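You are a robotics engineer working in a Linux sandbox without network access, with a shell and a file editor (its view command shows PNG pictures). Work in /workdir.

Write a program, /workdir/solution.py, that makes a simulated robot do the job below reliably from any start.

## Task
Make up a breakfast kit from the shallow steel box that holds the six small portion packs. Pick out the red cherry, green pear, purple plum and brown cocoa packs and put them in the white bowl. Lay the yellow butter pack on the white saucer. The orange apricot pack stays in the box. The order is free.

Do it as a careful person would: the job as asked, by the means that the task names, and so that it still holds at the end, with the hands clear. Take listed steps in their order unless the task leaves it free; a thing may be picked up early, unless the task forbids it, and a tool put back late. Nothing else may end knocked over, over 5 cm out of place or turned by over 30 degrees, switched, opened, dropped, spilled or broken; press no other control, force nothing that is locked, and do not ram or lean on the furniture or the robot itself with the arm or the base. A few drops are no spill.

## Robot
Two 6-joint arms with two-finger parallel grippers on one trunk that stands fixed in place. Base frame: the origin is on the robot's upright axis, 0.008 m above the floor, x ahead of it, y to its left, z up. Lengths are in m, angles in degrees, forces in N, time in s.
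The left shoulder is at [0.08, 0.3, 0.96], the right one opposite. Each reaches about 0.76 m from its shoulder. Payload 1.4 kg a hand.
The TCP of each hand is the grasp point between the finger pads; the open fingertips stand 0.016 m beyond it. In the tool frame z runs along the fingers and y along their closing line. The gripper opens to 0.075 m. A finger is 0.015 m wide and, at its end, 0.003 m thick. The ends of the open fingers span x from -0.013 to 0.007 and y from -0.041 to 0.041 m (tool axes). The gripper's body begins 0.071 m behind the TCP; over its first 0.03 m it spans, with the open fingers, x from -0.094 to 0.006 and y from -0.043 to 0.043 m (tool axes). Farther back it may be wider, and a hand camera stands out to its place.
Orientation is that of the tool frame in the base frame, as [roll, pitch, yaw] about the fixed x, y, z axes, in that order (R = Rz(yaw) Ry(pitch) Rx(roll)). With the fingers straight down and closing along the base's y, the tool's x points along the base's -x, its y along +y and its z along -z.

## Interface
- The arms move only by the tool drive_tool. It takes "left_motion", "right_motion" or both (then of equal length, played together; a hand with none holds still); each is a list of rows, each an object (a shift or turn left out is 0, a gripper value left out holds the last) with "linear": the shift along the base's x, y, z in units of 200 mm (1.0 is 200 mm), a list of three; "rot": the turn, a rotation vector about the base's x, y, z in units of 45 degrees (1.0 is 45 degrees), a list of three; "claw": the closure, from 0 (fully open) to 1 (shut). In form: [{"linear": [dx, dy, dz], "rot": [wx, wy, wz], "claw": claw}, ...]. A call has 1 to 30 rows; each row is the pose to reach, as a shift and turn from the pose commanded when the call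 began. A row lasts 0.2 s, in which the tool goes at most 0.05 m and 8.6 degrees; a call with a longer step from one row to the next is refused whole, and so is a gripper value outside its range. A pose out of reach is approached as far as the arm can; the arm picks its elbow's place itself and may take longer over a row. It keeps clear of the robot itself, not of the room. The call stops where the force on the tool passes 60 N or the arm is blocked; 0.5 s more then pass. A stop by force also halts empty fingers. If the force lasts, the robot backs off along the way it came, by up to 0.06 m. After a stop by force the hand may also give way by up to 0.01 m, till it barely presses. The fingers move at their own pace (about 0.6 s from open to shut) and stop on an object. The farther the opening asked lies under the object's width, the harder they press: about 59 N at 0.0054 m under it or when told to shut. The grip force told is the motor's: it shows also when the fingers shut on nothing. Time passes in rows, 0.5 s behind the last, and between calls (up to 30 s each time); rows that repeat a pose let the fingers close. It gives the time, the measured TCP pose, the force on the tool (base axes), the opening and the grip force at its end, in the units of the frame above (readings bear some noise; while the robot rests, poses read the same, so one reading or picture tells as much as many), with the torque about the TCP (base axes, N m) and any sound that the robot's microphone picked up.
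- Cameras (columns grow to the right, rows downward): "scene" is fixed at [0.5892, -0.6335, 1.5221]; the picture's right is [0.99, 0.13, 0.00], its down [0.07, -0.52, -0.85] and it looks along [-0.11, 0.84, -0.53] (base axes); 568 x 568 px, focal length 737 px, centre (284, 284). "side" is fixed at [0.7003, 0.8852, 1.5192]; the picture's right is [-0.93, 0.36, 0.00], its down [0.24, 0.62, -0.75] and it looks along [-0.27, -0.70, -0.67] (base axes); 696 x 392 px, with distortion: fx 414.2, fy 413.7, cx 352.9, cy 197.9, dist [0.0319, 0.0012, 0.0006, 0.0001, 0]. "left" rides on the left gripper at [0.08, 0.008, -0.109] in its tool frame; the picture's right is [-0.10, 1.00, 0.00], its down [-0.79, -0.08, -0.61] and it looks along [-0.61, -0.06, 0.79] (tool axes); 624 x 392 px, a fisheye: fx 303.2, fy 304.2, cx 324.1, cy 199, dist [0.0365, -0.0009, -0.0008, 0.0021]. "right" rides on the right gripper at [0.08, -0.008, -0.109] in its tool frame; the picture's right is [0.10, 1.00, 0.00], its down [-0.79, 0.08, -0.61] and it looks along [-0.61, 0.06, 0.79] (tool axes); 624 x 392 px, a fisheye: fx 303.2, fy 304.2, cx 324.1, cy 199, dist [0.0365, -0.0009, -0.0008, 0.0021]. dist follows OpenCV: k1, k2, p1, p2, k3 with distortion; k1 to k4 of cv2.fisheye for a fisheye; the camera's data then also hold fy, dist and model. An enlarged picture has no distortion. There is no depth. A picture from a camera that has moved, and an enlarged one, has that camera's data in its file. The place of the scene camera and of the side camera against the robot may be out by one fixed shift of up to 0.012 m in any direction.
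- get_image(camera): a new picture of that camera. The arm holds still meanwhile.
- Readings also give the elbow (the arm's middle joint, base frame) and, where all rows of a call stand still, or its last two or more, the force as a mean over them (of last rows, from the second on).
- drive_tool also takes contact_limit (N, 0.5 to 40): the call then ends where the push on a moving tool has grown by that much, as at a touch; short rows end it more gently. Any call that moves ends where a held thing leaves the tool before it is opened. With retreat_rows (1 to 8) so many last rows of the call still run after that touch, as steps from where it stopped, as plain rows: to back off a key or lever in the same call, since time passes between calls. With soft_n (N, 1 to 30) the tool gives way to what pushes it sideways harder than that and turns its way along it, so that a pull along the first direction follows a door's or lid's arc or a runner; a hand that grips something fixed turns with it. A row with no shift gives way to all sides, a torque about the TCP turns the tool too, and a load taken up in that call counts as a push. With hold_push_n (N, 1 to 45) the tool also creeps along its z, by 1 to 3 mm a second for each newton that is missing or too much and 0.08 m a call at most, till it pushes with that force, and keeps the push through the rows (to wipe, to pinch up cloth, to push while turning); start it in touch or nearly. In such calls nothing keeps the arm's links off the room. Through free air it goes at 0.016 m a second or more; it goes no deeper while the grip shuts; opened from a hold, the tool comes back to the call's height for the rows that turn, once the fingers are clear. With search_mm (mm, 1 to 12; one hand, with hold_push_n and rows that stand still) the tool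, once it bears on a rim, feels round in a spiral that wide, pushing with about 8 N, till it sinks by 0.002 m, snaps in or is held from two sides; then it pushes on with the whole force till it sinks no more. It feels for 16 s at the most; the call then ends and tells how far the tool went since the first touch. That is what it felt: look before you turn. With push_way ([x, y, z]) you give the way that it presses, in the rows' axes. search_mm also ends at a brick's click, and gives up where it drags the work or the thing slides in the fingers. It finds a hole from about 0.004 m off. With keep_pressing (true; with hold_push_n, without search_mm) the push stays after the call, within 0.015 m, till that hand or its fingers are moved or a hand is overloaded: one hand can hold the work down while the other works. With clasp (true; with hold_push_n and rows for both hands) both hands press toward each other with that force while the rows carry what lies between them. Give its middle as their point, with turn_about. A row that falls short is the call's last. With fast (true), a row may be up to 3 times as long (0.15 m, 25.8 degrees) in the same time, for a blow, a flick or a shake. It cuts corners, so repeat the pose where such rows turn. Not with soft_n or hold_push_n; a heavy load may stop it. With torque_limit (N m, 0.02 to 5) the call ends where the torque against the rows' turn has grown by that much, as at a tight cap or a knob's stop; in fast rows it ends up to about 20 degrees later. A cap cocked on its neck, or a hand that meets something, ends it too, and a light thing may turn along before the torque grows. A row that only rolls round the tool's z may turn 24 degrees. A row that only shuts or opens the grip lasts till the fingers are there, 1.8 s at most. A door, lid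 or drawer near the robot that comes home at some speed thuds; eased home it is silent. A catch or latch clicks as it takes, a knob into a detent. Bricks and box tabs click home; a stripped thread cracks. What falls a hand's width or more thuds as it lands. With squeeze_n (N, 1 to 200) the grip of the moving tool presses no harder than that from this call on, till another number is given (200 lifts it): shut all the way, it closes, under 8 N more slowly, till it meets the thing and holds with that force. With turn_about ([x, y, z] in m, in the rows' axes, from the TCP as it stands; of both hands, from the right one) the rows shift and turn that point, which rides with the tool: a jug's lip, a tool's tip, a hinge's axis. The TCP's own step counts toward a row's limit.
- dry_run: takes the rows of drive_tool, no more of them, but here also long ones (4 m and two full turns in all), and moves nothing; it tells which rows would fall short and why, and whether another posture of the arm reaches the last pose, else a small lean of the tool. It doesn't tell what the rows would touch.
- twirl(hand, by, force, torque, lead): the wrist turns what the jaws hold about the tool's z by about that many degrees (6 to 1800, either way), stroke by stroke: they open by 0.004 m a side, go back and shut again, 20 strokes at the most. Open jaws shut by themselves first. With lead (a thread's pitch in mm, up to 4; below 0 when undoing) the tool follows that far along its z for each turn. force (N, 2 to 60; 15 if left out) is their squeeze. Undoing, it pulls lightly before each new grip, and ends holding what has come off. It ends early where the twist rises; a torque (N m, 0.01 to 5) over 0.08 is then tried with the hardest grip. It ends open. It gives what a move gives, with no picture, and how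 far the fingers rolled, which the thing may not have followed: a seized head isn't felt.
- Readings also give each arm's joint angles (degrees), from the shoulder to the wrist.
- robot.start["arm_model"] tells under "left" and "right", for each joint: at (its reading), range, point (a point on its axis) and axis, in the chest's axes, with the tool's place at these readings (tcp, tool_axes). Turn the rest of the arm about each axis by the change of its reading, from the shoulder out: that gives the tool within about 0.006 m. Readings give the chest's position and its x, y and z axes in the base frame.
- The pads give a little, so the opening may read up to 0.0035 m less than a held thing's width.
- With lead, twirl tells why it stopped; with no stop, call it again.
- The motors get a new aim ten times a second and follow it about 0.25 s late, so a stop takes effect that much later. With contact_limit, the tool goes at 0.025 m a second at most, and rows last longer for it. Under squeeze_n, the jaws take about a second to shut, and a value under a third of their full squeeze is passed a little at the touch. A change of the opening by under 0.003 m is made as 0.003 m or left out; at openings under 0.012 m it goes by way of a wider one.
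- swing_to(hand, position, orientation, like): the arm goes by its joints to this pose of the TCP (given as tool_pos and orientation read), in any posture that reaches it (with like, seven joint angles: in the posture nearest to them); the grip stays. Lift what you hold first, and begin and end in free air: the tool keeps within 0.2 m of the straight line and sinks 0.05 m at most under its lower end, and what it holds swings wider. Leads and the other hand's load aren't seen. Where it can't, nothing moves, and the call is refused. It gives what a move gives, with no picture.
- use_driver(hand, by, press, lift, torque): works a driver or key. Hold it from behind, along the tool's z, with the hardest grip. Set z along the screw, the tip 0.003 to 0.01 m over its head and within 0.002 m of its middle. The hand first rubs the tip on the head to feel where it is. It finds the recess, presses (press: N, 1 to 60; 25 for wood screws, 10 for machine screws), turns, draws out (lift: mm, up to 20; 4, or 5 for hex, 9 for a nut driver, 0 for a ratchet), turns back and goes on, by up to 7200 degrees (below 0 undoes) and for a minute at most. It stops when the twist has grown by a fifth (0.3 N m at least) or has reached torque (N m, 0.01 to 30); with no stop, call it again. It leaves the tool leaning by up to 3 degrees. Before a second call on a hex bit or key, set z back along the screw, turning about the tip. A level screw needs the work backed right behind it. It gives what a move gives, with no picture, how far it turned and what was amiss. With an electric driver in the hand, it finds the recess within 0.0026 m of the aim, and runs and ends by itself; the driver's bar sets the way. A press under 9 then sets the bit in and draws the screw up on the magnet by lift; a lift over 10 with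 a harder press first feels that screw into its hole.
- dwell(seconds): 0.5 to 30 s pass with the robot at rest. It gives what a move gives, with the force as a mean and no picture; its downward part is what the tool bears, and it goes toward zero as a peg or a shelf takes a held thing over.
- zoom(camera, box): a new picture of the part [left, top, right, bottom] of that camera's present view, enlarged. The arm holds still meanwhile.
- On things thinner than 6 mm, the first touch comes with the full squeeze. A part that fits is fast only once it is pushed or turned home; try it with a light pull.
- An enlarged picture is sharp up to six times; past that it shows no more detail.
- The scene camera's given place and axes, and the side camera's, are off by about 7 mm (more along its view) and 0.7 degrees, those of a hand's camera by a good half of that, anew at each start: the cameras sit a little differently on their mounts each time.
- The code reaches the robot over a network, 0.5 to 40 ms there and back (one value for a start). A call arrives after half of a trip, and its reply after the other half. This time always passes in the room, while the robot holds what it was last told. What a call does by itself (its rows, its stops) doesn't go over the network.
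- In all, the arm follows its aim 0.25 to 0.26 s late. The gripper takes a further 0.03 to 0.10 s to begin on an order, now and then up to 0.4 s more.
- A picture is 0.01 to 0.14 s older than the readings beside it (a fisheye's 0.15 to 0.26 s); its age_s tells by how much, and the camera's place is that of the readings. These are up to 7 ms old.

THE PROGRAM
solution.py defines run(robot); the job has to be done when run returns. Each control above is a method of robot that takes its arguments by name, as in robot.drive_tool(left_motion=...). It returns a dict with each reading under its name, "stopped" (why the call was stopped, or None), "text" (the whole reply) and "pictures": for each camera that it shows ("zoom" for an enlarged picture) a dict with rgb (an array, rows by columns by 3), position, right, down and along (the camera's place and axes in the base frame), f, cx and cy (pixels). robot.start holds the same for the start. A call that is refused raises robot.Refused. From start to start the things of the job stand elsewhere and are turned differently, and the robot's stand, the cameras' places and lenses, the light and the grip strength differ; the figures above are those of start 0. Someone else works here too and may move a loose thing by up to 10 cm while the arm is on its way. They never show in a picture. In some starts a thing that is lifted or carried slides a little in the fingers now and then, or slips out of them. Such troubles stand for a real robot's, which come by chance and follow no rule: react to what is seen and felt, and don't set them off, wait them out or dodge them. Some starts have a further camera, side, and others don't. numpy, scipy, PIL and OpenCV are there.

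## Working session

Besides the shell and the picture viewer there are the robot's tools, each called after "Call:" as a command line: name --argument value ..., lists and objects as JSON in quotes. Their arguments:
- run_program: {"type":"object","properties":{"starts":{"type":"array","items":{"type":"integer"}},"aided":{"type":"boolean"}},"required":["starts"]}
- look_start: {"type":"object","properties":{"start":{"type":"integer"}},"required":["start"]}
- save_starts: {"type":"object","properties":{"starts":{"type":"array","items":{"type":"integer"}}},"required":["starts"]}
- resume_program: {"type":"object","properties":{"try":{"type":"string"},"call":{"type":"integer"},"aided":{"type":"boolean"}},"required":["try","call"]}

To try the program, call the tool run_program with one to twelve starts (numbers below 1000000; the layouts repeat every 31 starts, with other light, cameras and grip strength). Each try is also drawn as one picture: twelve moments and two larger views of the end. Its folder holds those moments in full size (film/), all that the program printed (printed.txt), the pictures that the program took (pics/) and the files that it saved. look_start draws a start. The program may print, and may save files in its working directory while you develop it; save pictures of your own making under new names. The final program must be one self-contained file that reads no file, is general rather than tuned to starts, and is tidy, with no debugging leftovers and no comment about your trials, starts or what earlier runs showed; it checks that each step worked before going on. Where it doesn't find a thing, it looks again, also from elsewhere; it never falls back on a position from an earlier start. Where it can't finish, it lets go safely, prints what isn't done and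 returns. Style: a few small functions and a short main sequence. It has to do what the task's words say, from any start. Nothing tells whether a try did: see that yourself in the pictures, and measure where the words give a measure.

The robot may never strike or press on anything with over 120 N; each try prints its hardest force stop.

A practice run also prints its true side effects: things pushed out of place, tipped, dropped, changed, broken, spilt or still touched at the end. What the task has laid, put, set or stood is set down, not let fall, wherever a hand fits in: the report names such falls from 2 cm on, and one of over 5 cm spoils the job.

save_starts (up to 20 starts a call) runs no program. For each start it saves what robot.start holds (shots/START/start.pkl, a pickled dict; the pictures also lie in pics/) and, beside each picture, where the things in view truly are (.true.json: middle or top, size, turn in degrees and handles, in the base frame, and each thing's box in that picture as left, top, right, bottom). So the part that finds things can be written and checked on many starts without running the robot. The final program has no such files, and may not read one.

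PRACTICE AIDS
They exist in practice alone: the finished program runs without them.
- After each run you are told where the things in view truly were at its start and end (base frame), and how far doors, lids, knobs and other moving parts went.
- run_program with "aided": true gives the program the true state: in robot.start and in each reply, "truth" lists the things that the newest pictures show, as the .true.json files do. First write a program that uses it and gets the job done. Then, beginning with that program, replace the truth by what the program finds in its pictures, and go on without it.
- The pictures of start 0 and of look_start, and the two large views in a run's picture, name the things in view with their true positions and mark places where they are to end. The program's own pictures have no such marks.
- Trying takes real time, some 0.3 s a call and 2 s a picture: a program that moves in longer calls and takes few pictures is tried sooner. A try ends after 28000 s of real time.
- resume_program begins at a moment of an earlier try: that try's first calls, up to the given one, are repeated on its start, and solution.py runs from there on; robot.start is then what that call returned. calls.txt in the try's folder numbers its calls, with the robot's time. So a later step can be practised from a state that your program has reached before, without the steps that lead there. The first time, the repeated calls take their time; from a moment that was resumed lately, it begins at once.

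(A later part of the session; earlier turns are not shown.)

```bash
cd /workdir && sed -n 318,810p solution.py
```

```text
def fit_body(view, name, spot, floors, size, hunch):
    """Fits a block to a pack that has tumbled, by ever finer nudges of the best guesses: (match, pose)."""
    R, p = body_guesses(view, spot, floors, size, hunch)
    rng, pixels = np.random.default_rng(0), view.lens["f"] / np.linalg.norm(p[0] - view.eye)
    ink, pale, brood = ink_map(view, name), blur(view.pale, 0.001 * pixels), 1
    for width, keep in np.geomspace([0.003, 300], [0.0006, 6], 16):
        image, axes = np.log(blur(view.rgb, 0.5 * width * pixels) + 10), np.swapaxes(R, 1, 2)
        half = axes * np.sign(axes @ (view.eye - p)[..., None]) * (size[:, None] - 0.001) / 2
        foot, lean = p[:, 2] - np.abs(R[:, 2]) @ size / 2, np.arccos(np.abs(R[:, 2]).max(1).clip(0, 1))
        match = (edge_match(view, ink, image, p, half, width) + 0.7 * face_match(view, ink, pale, name, p, half)
                 - 10 * np.abs(foot - floors[:, None]).min(0) - 0.2 * lean.clip(0, 0.3)
                 + 0.15 * np.exp(-50 * ((spread(R, size) - spread(hunch, size)) ** 2).sum((1, 2))))
        best, brood = fittest(match, brood, keep), 30
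        fit = match[best[0]], frame(R[best[0]], p[best[0]])
        spin, shift = rng.normal(0, width, (2, brood, 3)) * np.linspace(0, 1.2, brood)[:, None]
        R, p = (turn(3500 * spin) @ R[best, None]).reshape(-1, 3, 3), (p[best, None] + shift).reshape(-1, 3)
    return fit


def peaks(response, points, count, apart):
    response = response.copy()
    for _ in range(count):
        best = np.unravel_index(response.argmax(), response.shape)
        yield response[best], best
        response[np.linalg.norm(points - points[best], axis=-1) < apart] = -np.inf


def fit_box(view, centre, yaw):
    """How sharply the rim's edges show at that yaw, and the pose at which the rim has its true size."""
    grey, axes = np.log(view.rgb.mean(2) + 10), rot("Z", yaw).T
    scales, shifts = np.arange(0.94, 1.06, 0.002), np.arange(-0.035, 0.035, 0.0004)
    scores, across = [], np.arange(-0.18, 0.18, 0.0004)
    for i in (0, 1):
        along = np.linspace(-1, 1, 60)[:, None] * axes[1 - i] * (BOX[1 - i] / 2 - 0.025)
        profiles = view.sample(grey, centre + across[:, None, None] * axes[i] + along).reshape(-1, 4, 15).mean(2)
        sharp = gaussian_filter1d(np.abs(profiles - gaussian_filter1d(profiles, 3, axis=0)), 1.5, axis=0)
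        lines = np.outer([1, -1], BOX[i] / 2 - np.array([0, 0.5, 1]) * BOX_RIM).ravel() / scales[:, None, None]
        shown = np.interp(shifts[:, None] + lines, across, (sharp / (sharp + 0.03)).mean(1))
        scores.append(shown @ np.tile([1, -1, 1], 2))
    total = np.max(scores, 2).sum(0) / 8
    best = total.argmax()
    middle = centre + shifts[np.argmax(scores, 2)[:, best]] @ axes[:2]
    return total[best], frame(axes.T, view.eye + (middle - view.eye) * scales[best])


def find_circles(view, centre, reach, radii, count):
    """Middles of the clearest circles with one of the radii."""
    size = int(2 * (reach + max(radii)) / 0.003)
    points, ring = centre + grid(size, size, 0.003), np.exp(2j * np.pi * np.arange(150) / 150)
    down, right = np.gradient(blur(np.log(view.sample(view.rgb, points) + 10), 0.9), axis=(0, 1))
    edges = ((right - 1j * down) ** 2).sum(-1)
    edges, responses = edges / (np.abs(edges) + 0.001) * view.shows(points), []
    for radius in radii:
        kernel, cells = np.zeros((61, 61), complex), np.rint(np.array([ring.imag, -ring.real]) * radius / 0.003)
        np.add.at(kernel, tuple(30 + cells.astype(int)), ring ** -2)
        responses.append(fftconvolve(edges, kernel / len(ring), "same").real)
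    return [points[at] for match, at in peaks(np.max(responses, 0), points, count, 0.03) if match > 0.2]


def fit_rim(view, centre, radius):
    """Fits the coloured line on a white dish's rim: (centre, radius, the line's warmth) or None."""
    angle = np.arange(0, 360, 3.0)
    out, a = way(angle), np.radians(angle)
    terms = np.c_[np.cos(a), np.sin(a), 1 + 0 * a, np.cos(2 * a), np.sin(2 * a)]
    shape, pale = np.array([0, 0, radius, 0, 0]), np.log(view.pale + 10)
    for width in (0.014, 0.009, 0.005, 0.003):
        radii = (terms @ shape)[:, None] + np.arange(-width, width, 0.0004)
        ring = centre + out[:, None] * radii[..., None]
        drop = view.sample(pale, ring - 0.001 * out[:, None]) - view.sample(pale, ring + 0.001 * out[:, None])
        first = (drop / np.maximum(drop.max(1, keepdims=True), 0.15)).clip(0, 0.5) - np.linspace(0, 0.1, drop.shape[1])
        at = np.arange(len(a)), first.argmax(1)
        edge, clear = radii[at], (drop[at] > 0.07) & view.shows(ring[at])
        for slack in (0.004, 0.002, 0.001, 0.001):
            weight = clear / (1 + ((terms @ shape - edge) / max(slack, width / 5)) ** 2)
            shape = np.linalg.lstsq(np.r_[terms * weight[:, None], np.diag([0, 0, 0.2, 1, 1])],
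                                    np.r_[edge * weight, 0, 0, 0.2 * radius, 0, 0], rcond=None)[0]
    good = clear & (np.abs(terms @ shape - edge) < 0.0015)
    if good.mean() < 0.35:
        return None
    line, inside = (view.sample(view.rgb, (centre + out * (edge + d)[:, None])[None, good])[0] + 5
                    for d in (0.0013, -0.003))
    warmth = np.sum(np.log(line / inside) @ [1, 0, -1]) / len(angle)
    return centre + [*shape[:2], 0], shape[2], warmth


def fit_outline(view, centre, radius):
    """Fits a white dish's outline near the centre, so that its size gives its distance: (match, centre)."""
    rng, ring = np.random.default_rng(0), way(np.arange(0, 360, 7.5))
    shifts, pixels = block([0.26, 0.26, 0.04], (45, 45, 9)), view.lens["f"] / np.linalg.norm(centre - view.eye)
    slants, brood = 0 * shifts, 1
    for width, keep in np.geomspace([0.005, 150], [0.0015, 6], 12):
        image = np.log(blur(view.pale, 0.5 * width * pixels) + 10)
        at = centre + shifts[:, None] + radius * (ring + np.cross(slants[:, None], ring))
        out = np.cross(at - view.eye, np.cross(UP, ring))
        out *= width / np.linalg.norm(out, axis=2, keepdims=True)
        drop = np.tanh((view.sample(image, at - out) - view.sample(image, at + out)) / 0.3)
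        match = (drop * view.shows(at)).mean(1) - (shifts[:, 2] / 0.08) ** 2 - 8 * (slants ** 2).sum(1)
        best, brood = fittest(match, brood, keep), 30
        fit = match[best[0]], centre + shifts[best[0]]
        spin, shift = rng.normal(0, width, (2, brood, 3)) * np.linspace(0, 1.2, brood)[:, None]
        slants, shifts = (slants[best, None] + 6 * spin).reshape(-1, 3), (shifts[best, None] + shift).reshape(-1, 3)
    return fit


def mount_error(view, tool, gap):
    """How clearly the dark fingertips show, and the camera's shift that puts them where they are."""
    corners = FINGERTIP + [[0, 0.0078, -0.027], [0, 0.003, 0], [0, 0, 0], [-0.011, 0, 0], [-0.031, 0, -0.024]]
    edges = [(a + (b - a) * t, b - a) for a, b, n in zip(corners, corners[1:], (12, 3, 5, 8))
             for t in np.linspace(0.1, 0.9, n)]
    points, along = np.swapaxes(edges, 0, 1)
    points = points + [0, gap / 2, 0]
    points, along = apply(tool, np.r_[points, points * [1, -1, 1]]), np.r_[along, along * [-1, 1, -1]] @ tool[:3, :3].T
    out = np.cross(points - view.eye, along)
    out *= 0.0006 / np.linalg.norm(out, axis=1, keepdims=True)
    image, best = np.log(blur(view.rgb.mean(2), 1) + 10), np.zeros(3)
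    for size, counts in (([0.02, 0.02, 0.036], (21, 21, 37)), ([0.0025, 0.0025, 0.004], (11, 11, 17))):
        shifts = best + block(size, counts) @ view.pose[:3, :3].T
        at = points - shifts[:, None]
        contrast = np.tanh((view.sample(image, at + out) - view.sample(image, at - out)) / 0.25).mean(1)
        best = shifts[contrast.argmax()]
    return contrast.max(), best @ tool[:3, :3]


# ---------------------------------------------------------------- the arm

def overreach(q, span):
    """About how far a pose lies too far out for the elbow or for the wrist, which bends less when it is rolled."""
    bend = q[..., 3] - np.interp(np.abs(q[..., 5]), [30, 60], [85, 77])
    return np.maximum(span - LONGEST_SPAN, 0.002 * bend).clip(0)


class Arm:
    """One arm. Its pose is the reading, turned by the skew that its camera has measured."""

    def __init__(self, robot, hand):
        self.robot, self.hand, self.reading = robot, hand, robot.start
        self.shoulder = SHOULDER * [1, 1 if hand == "left" else -1, 1]
        self.skew, self.mount, self.mount_clarity = np.eye(3), np.zeros(3), 0.4
        self.home, self.aim, self.lead, self.load = self.pose, self.pose, np.zeros(6), None

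    @property
    def pose(self):
        R = rot("xyz", *self.reading[self.hand + "_orientation"])
        return frame(self.skew @ R, self.reading[self.hand + "_tool_pos"])

    @property
    def gap(self):
        return self.reading[self.hand + "_grip_width"]

    def points(self):
        return np.r_[hand_points(self.gap), np.zeros((0, 3)) if self.load is None else self.load]

    def joints(self, R, p):
        """Joint angles for tool poses, and the span from shoulder to wrist that they need."""
        R = self.skew.T @ R
        wrist = p - R @ WRIST_TO_TCP - self.shoulder
        M = rot("Z", -heading(wrist)) @ R @ LEVEL_TOOL.T
        pitch = np.arctan2(-M[..., 2, 0], M[..., 0, 0])
        yaw, roll = np.arcsin(M[..., 1, 0].clip(-1, 1)), np.arctan2(-M[..., 1, 2], M[..., 1, 1])
        upper, fore, last = LINKS
        z = np.hypot(wrist[..., 0], wrist[..., 1]) - SHOULDER_OFFSET - 1j * wrist[..., 2] - last * np.exp(1j * pitch)
        elbow = np.arccos(((abs(z) ** 2 - upper ** 2 - fore ** 2) / (2 * upper * fore)).clip(-1, 1))
        lift = np.angle(z) - np.angle(upper + fore * np.exp(1j * elbow))
        bend = pitch - lift - elbow - np.radians(FOREARM_BEND)
        return np.stack([heading(wrist), *np.degrees([lift, elbow, bend, yaw, roll])], -1), abs(z)

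    def angles(self, pose):
        return self.joints(pose[:3, :3], pose[:3, 3])[0]

    def pose_at(self, q):
        pitches = np.cumsum(q[1:4]) + [0, 0, FOREARM_BEND]
        z = SHOULDER_OFFSET + LINKS @ np.exp(1j * np.radians(pitches))
        R = rot("Z", q[0]) @ rot("YZX", pitches[2], q[4], q[5]) @ LEVEL_TOOL
        return frame(self.skew @ R, self.shoulder + way(q[0]) * z.real - UP * z.imag + R @ WRIST_TO_TCP)

    def strain(self, R, p):
        """A cost for tool poses: 0 within easy reach, infinite out of reach."""
        q, span = self.joints(R, p)
        possible = (np.abs(q[..., [0, 3, 4, 5]]) < [100, 82, 75, 110]).all(-1) & (overreach(q, span) == 0)
        return np.where(possible, np.maximum(span - 0.495, 0) / 0.016, np.inf)

    def above(self, pose, height):
        """The pose raised by that much, and drawn in as far as the reach demands."""
        R, p = pose[:3, :3], pose[:3, 3] + height * UP
        for _ in range(8):
            q, span = self.joints(R, p)
            p = p - way(q[0]) * overreach(q, span)
        return frame(R, p)

    def clear_of(self, pose, level):
        return self.above(pose, max(level - apply(pose, self.points())[:, 2].min(), 0))

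    def path(self, start, goal):
        steps = int(max(np.linalg.norm(goal[:3, 3] - start[:3, 3]) / 0.025,
                        np.linalg.norm(rotvec(goal[:3, :3] @ start[:3, :3].T)) / 4)) + 2
        return [self.pose_at(q) for q in np.linspace(self.angles(start), self.angles(goal), steps + 1)[1:]]

    def led(self, q):
        """The aim, as the robot reads poses, that pulls the joints to these angles against their friction."""
        pose = self.pose_at(q + self.lead)
        return frame(self.skew.T @ pose[:3, :3], pose[:3, 3])

    def play(self, aims, gap):
        """One call. The aim that it leaves is put right by the reading: a little each time, fully after a stop."""
        claw = {} if gap is None else {"claw": float(1 - min(gap / FULL_GAP, 1))}
        rows = [{"linear": ((T - self.aim)[:3, 3] / 0.2).tolist(),
                 "rot": (rotvec(T[:3, :3] @ self.aim[:3, :3].T) / 45).tolist(), **claw} for T in aims]
        self.reading = self.robot.drive_tool(**{self.hand + "_motion": rows + rows[-1:]}, squeeze_n=SQUEEZE)
        stopped = self.reading["stopped"]
        self.lead = self.lead * (not stopped)
        fell_short = stopped or "out of reach" in self.reading["text"]
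        self.aim = between(aims[-1], self.led(self.angles(self.pose)), 1 if fell_short else TRUST_IN_READING)
        if stopped:
            raise Setback(stopped)

    def drive(self, poses, gap=None):
        """Goes through the poses; the first row takes up the slack of the joints."""
        for first in range(0, len(poses), 28):
            q, aims = self.angles(self.pose), []
            for pose in poses[first:first + 28]:
                q, step = self.angles(pose), self.angles(pose) - q
                self.lead = (self.lead + 10 * step).clip(-DEAD_BAND, DEAD_BAND)
                aims.append(self.led(q))
            self.play([between(self.aim, aims[0], 0.5), *aims], gap)
            if self.load is not None and self.gap < PACK[2] / 2:
                raise Setback("it has slipped out of the fingers")

    def move(self, goal, gap=None):
        self.drive(self.path(self.pose, goal), gap)

    def travel(self, goal, level, gap=None):
        """Goes up to the level, across, and down to the goal; straight there if it is about underneath."""
        offset = goal - self.pose
        if np.linalg.norm(offset[:2, 3]) < max(0.012, -offset[2, 3] / 2) and np.abs(offset[:3, :3]).max() < 0.15:
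            return self.move(goal, gap)
        if apply(self.pose, self.points())[:, 2].min() < level - 0.008:
            self.move(self.clear_of(self.pose, level))
        over = self.clear_of(goal, level)
        self.drive([self.clear_of(T, level) for T in self.path(self.pose, over)], gap)
        if over[2, 3] > goal[2, 3]:
            self.move(goal)

    def withdraw(self):
        if np.linalg.norm((self.pose - self.home)[:2, 3]) > 0.02:
            self.travel(self.clear_of(self.home, SHOULDER[2]), SHOULDER[2])

    def set_gap(self, gap):
        self.play([self.aim] * 7, gap)

    def look(self, box=None):
        picture = take_picture(self.robot, self.hand, box)
        tool = self.pose
        about_tcp = frame(self.skew, tool[:3, 3] - self.skew @ tool[:3, 3])
        if self.mount_clarity < 0.85 and self.load is None and box == AT_FINGERTIPS:
            clarity, mount = mount_error(View(picture, about_tcp), tool, self.gap)
            if clarity > self.mount_clarity:
                self.mount_clarity, self.mount = clarity, mount
        return View(picture, frame(p=tool[:3, :3] @ self.mount) @ about_tcp)


def take_picture(robot, camera, box=None):
    if box is None:
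        return robot.get_image(camera=camera)["pictures"][camera]
    return robot.zoom(camera=camera, box=box)["pictures"]["zoom"]


# ---------------------------------------------------------------- the map

class Scene:
    """Poses of the packs' middles, and of the rims of box, bowl and saucer."""

    def __init__(self):
        self.pose, self.size, self.radius, self.seat = {}, {}, {}, {}
        self.hunch = dict.fromkeys(INK, np.eye(4))
        self.scale, self.untouched, self.tumbled = 1.0, set(INK), set()

    @property
    def counter(self):
        return self.pose["box"][2, 3] - BOX[2]

    @property
    def level(self):
        return self.counter + TRAVEL_HEIGHT

    @property
    def pack(self):
        return PACK * [self.scale, self.scale, 1]

    def place(self, name):
        return self.pose[name][:3, 3]

    def lid(self, name):
        return self.pose[name] @ frame(p=UP * PACK[2] / 2)

    def bulk(self, name):
        return spread(self.pose[name][:3, :3], self.size[name])

    def note(self, name, pose):
        """Notes a pack with its axes renamed, so that z is the one that points up most."""
        order = np.roll(range(3), 2 - np.abs(pose[2, :3]).argmax())
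        R = pose[:3, order] * ([1, 1, 1] if pose[2, order[2]] > 0 else [1, -1, -1])
        self.pose[name], self.size[name], self.hunch[name] = frame(R, pose[:3, 3]), self.pack[order], pose
        self.tumbled.add(name)

    def note_lid(self, name, lid):
        self.note(name, lid @ frame(p=-UP * PACK[2] / 2))
        if lid[2, 2] > 0.8:
            self.tumbled.remove(name)

    def heights(self, points, skip=None):
        """The height of what lies under each point."""
        def outside(name, size):
            local = (points - self.place(name)) @ levelled(self.pose[name])[:3, :2]
            return np.maximum(np.abs(local[..., 0]) - size[0] / 2, np.abs(local[..., 1]) - size[1] / 2)

        top = np.interp(outside("box", BOX), [-BOX_RIM - 0.005, -BOX_RIM - 0.001, 0.005, 0.006],
                        [BOX_FLOOR, BOX[2], BOX[2], 0])
        for kind, r in self.radius.items():
            x, y, z = np.moveaxis(points - self.place(kind), -1, 0)
            out, wall = np.hypot(x, y), [DISH_FLAT[kind] * r, r]
            over = out < np.interp(z, [-DISH_HEIGHT[kind], 0], wall) + 0.007
            top = np.maximum(top, over * np.interp(out, wall, [DISH_FLOOR[kind], DISH_HEIGHT[kind]]))
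        top += self.counter
        for name, size in self.size.items():
            if name != skip:
                normal = self.pose[name][:3, 2]
                face = points[..., 2] + ((self.place(name) - points) @ normal + size[2] / 2) / normal[2]
                top = np.maximum(top, face - 5 * outside(name, size).clip(0))
        return top

    def floors(self, eye, point, name):
        """The heights at which a pack may rest that is seen at the point."""
        ray = along_ray(eye, point, self.counter + np.arange(0.007, 0.07, 0.004)[:, None])
        around = ray[:, None] + block([0.03, 0.03, 0], (5, 5, 1))
        under = self.heights(around, name)
        return np.unique([self.counter + BOX_FLOOR, *under[np.abs(around[..., 2] - under - 0.013) < 0.012].round(3)])

    def lies_in(self, name, holder):
        if name not in self.pose or holder not in self.pose:
            return False
        x, y, z = apply(np.linalg.inv(self.pose[holder]), self.place(name))
        if holder == "box":
            return abs(x) < BOX[0] / 2 and abs(y) < BOX[1] / 2
        maybe_under_it = z + DISH_HEIGHT[holder] < DISH_FLOOR[holder] - 0.003
        return np.hypot(x, y) < (DISH_FLAT if maybe_under_it else DISH_INSIDE)[holder] * self.radius[holder]

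    def cramped(self, name):
        """Whether the pack lies flat in the box with little room for a finger at its side."""
        beside = apply(self.pose[name], block(self.size[name] * [0, 1.9, 0], (1, 2, 1)))
        flat = self.size[name][2] == PACK[2]
        return flat and self.lies_in(name, "box") and (self.heights(beside, name) > beside[:, 2]).any()

    def within_bounds(self, point):
        """Whether a pack may have got there."""
        return any(np.linalg.norm((point - self.place(holder))[:2]) < reach
                   for holder, reach in (("box", 0.22), ("bowl", 0.12), ("saucer", 0.14)))

    def follow(self, lids):
        """Moves the box and its packs as far as the lids agree that their seats in it have moved."""
        old = {n: self.pose["box"] @ self.seat[n] for n in lids if n in self.seat}
        shift = {n: np.linalg.norm((lids[n] - old[n])[:2, 3]) for n in old}
        moves = [levelled(lids[n]) @ np.linalg.inv(levelled(old[n])) for n in old]
        groups = [[n for n in old if np.linalg.norm((move @ old[n] - lids[n])[:3, 3]) < 0.008] for move in moves]
        group = max(groups, key=lambda g: len(g) - shift[g[0]], default=[])
        if len(group) > 1 or any(shift[n] < 0.018 for n in group):
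            R = rot("Z", heading(sum(lids[n][:3, :3] @ old[n][0, :3] for n in group)))
            move = frame(R, np.mean([lids[n][:3, 3] - R @ old[n][:3, 3] for n in group], 0))
            self.shift("box", move)
            self.note_seats({n: lids[n] for n in lids if n not in group})
            for kind in self.radius:
                self.shift(kind, frame(p=UP * (self.counter + DISH_HEIGHT[kind] - self.place(kind)[2])))

    def note_seats(self, lids):
        self.seat.update({name: np.linalg.inv(self.pose["box"]) @ lid for name, lid in lids.items()})

    def shift(self, holder, move):
        for name in [n for n in self.size if self.lies_in(n, holder)] + [holder]:
            self.pose[name] = move @ self.pose[name]


def enlarge(look, view, spot, radius):
    box = view.box_around(spot, radius)
    return look(box) if min(box[2] - box[0], box[3] - box[1]) > 12 else view


def survey_box(scene, look, view):
    """Finds the packs by colour and print, then the box around them, whose size gives the scale."""
    for spot in colour_spots(view, "pear", np.array([0.3, 0, SHOULDER[2] - 0.1]), 0.75, 5):
        close = enlarge(look, view, spot, 0.19)
        lids = find_lids(close, lid_guesses(close, frame(p=spot), 0.17, 1.0), 1.0)
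        if len(lids) < 3:
            continue
        middle = np.median([lid[:3, 3] for lid in lids.values()], 0)
        rim, yaws = middle + UP * (BOX[2] - BOX_FLOOR - PACK[2]), np.arange(0, 180, 1.5)
        for _ in range(2):
            match, box = max((fit_box(close, rim, yaw) for yaw in yaws), key=itemgetter(0))
            yaws = heading(box[:3, 0]) + np.arange(-1.5, 1.6, 0.25)
        if match > 0.25:
            scene.pose["box"], height = box, box[2, 3] - BOX[2] + BOX_FLOOR + PACK[2]
            scene.scale = (height - close.eye[2]) / (middle[2] - close.eye[2])
            for name, lid in lids.items():
                scene.note_lid(name, frame(levelled(lid)[:3, :3], along_ray(close.eye, lid[:3, 3], height)))
            scene.note_seats({name: scene.lid(name) for name in lids})
            return


def survey_dishes(scene, look, view, kinds):
    """Tells the bowl by its yellow rim and the saucer by its blue one."""
    centre, kinds = scene.place("box"), set(kinds)
    for spot in find_circles(view, centre, 0.42, np.arange(0.058, 0.081, 0.003), 8):
        if kinds and (rim := fit_rim(enlarge(look, view, spot, 0.1), spot, 0.068)):
            middle, radius, warmth = rim
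            kind = "bowl" if warmth > 0 else "saucer"
            middle = along_ray(view.eye, middle, scene.counter + DISH_HEIGHT[kind])
            radius *= (middle[2] - view.eye[2]) / (centre[2] - view.eye[2])
            if kind in kinds and abs(warmth) > 0.15 and abs(radius / DISH_RADIUS[kind] - 1) < 0.15:
                scene.pose[kind], scene.radius[kind] = frame(p=middle), radius
                kinds.remove(kind)
    return not kinds


def fixed_cameras(robot):
    return [lambda box=None, camera=camera: View(take_picture(robot, camera, box))
            for camera in ("scene", "side") if camera in robot.start["pictures"]]


def viewpoints(robot, arms):
    """Ways to look: by the fixed cameras, then by each hand from several places high up."""
    yield from fixed_cameras(robot)
    for arm in arms:
        for azimuth in (0, 25, -25):
            pose = frame(tool_axes(azimuth, 25), arm.shoulder + 0.38 * way(azimuth) + 0.08 * UP)
            arm.travel(pose, SHOULDER[2])
            yield arm.look
        yield from fixed_cameras(robot)
        arm.withdraw()


def survey(robot, arms, scene):
    for look in viewpoints(robot, arms):
        view = look()
        if "box" not in scene.pose:
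            survey_box(scene, look, view)
        if "box" in scene.pose and survey_dishes(scene, look, view, set(DISH_RADIUS) - set(scene.radius)):
            return
    raise Setback("can't find the " + ", ".join(n for n in ("box", *DISH_RADIUS) if n not in scene.pose))


# ---------------------------------------------------------------- planning

def posed(R, p, points):
    return points @ np.swapaxes(R, -1, -2) + p[:, None]


def plan_view(arm, scene, spot, nearest, swing=0):
    """A pose from which the hand camera sees the spot beyond the fingertips, from near and steeply."""
    slope, distance = combinations(np.arange(37.5, 81, 2.5), np.arange(nearest, 0.6, 0.01))
    azimuth = heading(spot - arm.shoulder) + swing
    R = tool_axes(azimuth, slope - 6 - np.degrees(0.055 / distance))
    p = spot - distance[:, None] * tool_axes(azimuth, slope)[..., 2] - R @ HAND_CAMERA
    too_low = posed(R, p, arm.points())[..., 2].min(1) < scene.level
    best = (0.2 * arm.strain(R, p) + 50 * too_low + ((slope - 35) / 17) ** 2 + 8 * distance).argmin()
    return arm.above(frame(R[best], p[best]), 0)


def plan_grasp(arm, scene, name, wanted_tilt):
    """The tool pose and the opening that take the pack with the least risk."""
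    perched = scene.place(name)[2] - scene.size[name][2] / 2 > scene.counter + BOX_FLOOR + PACK[2] * 0.6
    shares, rooms = [0.65] if perched else [1, 0.65], [0.011, 0.008, 0.005, 0.003]
    side, swivel, lean, tilt, back, share, left, right = combinations(
        range(4), [0, -20, 20], [0, -10, 10], np.arange(10, 56, 2.5), [0, 0.12, 0.24, -0.2], shares, rooms, rooms)
    across, size = scene.pose[name][:3, side % 2].T, scene.size[name]
    width, length, depth = size[side % 2], size[1 - side % 2], share * size[2]
    azimuth = heading(across) + 90 + 180 * (side // 2)
    R = tool_axes(azimuth + swivel, tilt, lean)
    askew = np.degrees(np.arccos(np.abs((R[..., 1] * across).sum(1)).clip(0, 1)))
    gap = width + left + right + 0.0005 * askew
    tip = scene.place(name) - (back * length + 0.005)[:, None] * way(azimuth) + (left - right)[:, None] / 2 * R[..., 1]
    p = tip - R @ FINGERTIP + UP * (np.abs(R[:, 2, 1]) * gap / 2 + 0.0005 + size[2] / 2 - depth)[:, None]
    cost = (arm.strain(R, p) + tilt / 30 + (np.maximum(wanted_tilt - tilt, 0) / 20) ** 2 + 3 * np.abs(back) + askew / 15
            + np.abs(lean) / 18 + 0.02 / depth + 0.0016 / left + 0.0016 / right + np.where(gap > FULL_GAP, np.inf, 0)
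            - 0.5 * way(azimuth + swivel) @ way(heading(scene.place(name) - arm.shoulder)))
    best = (np.inf,)
    for part in np.array_split(np.argsort(cost), 100):
        if cost[part[0]] >= best[0]:
            break
        shut = hand_points(0)
        points = posed(R[part], p[part], shut + (hand_points(1) - shut) * gap[part, None, None])
        hit = (scene.heights(points, name) - points[..., 2]).max(1).clip(0)
        best = min(best, *zip(cost[part] + 300 * hit, hit, part))
    if best[0] == np.inf or best[1] > (0.003 if scene.lies_in(name, JOB[name]) else 0.008):
```

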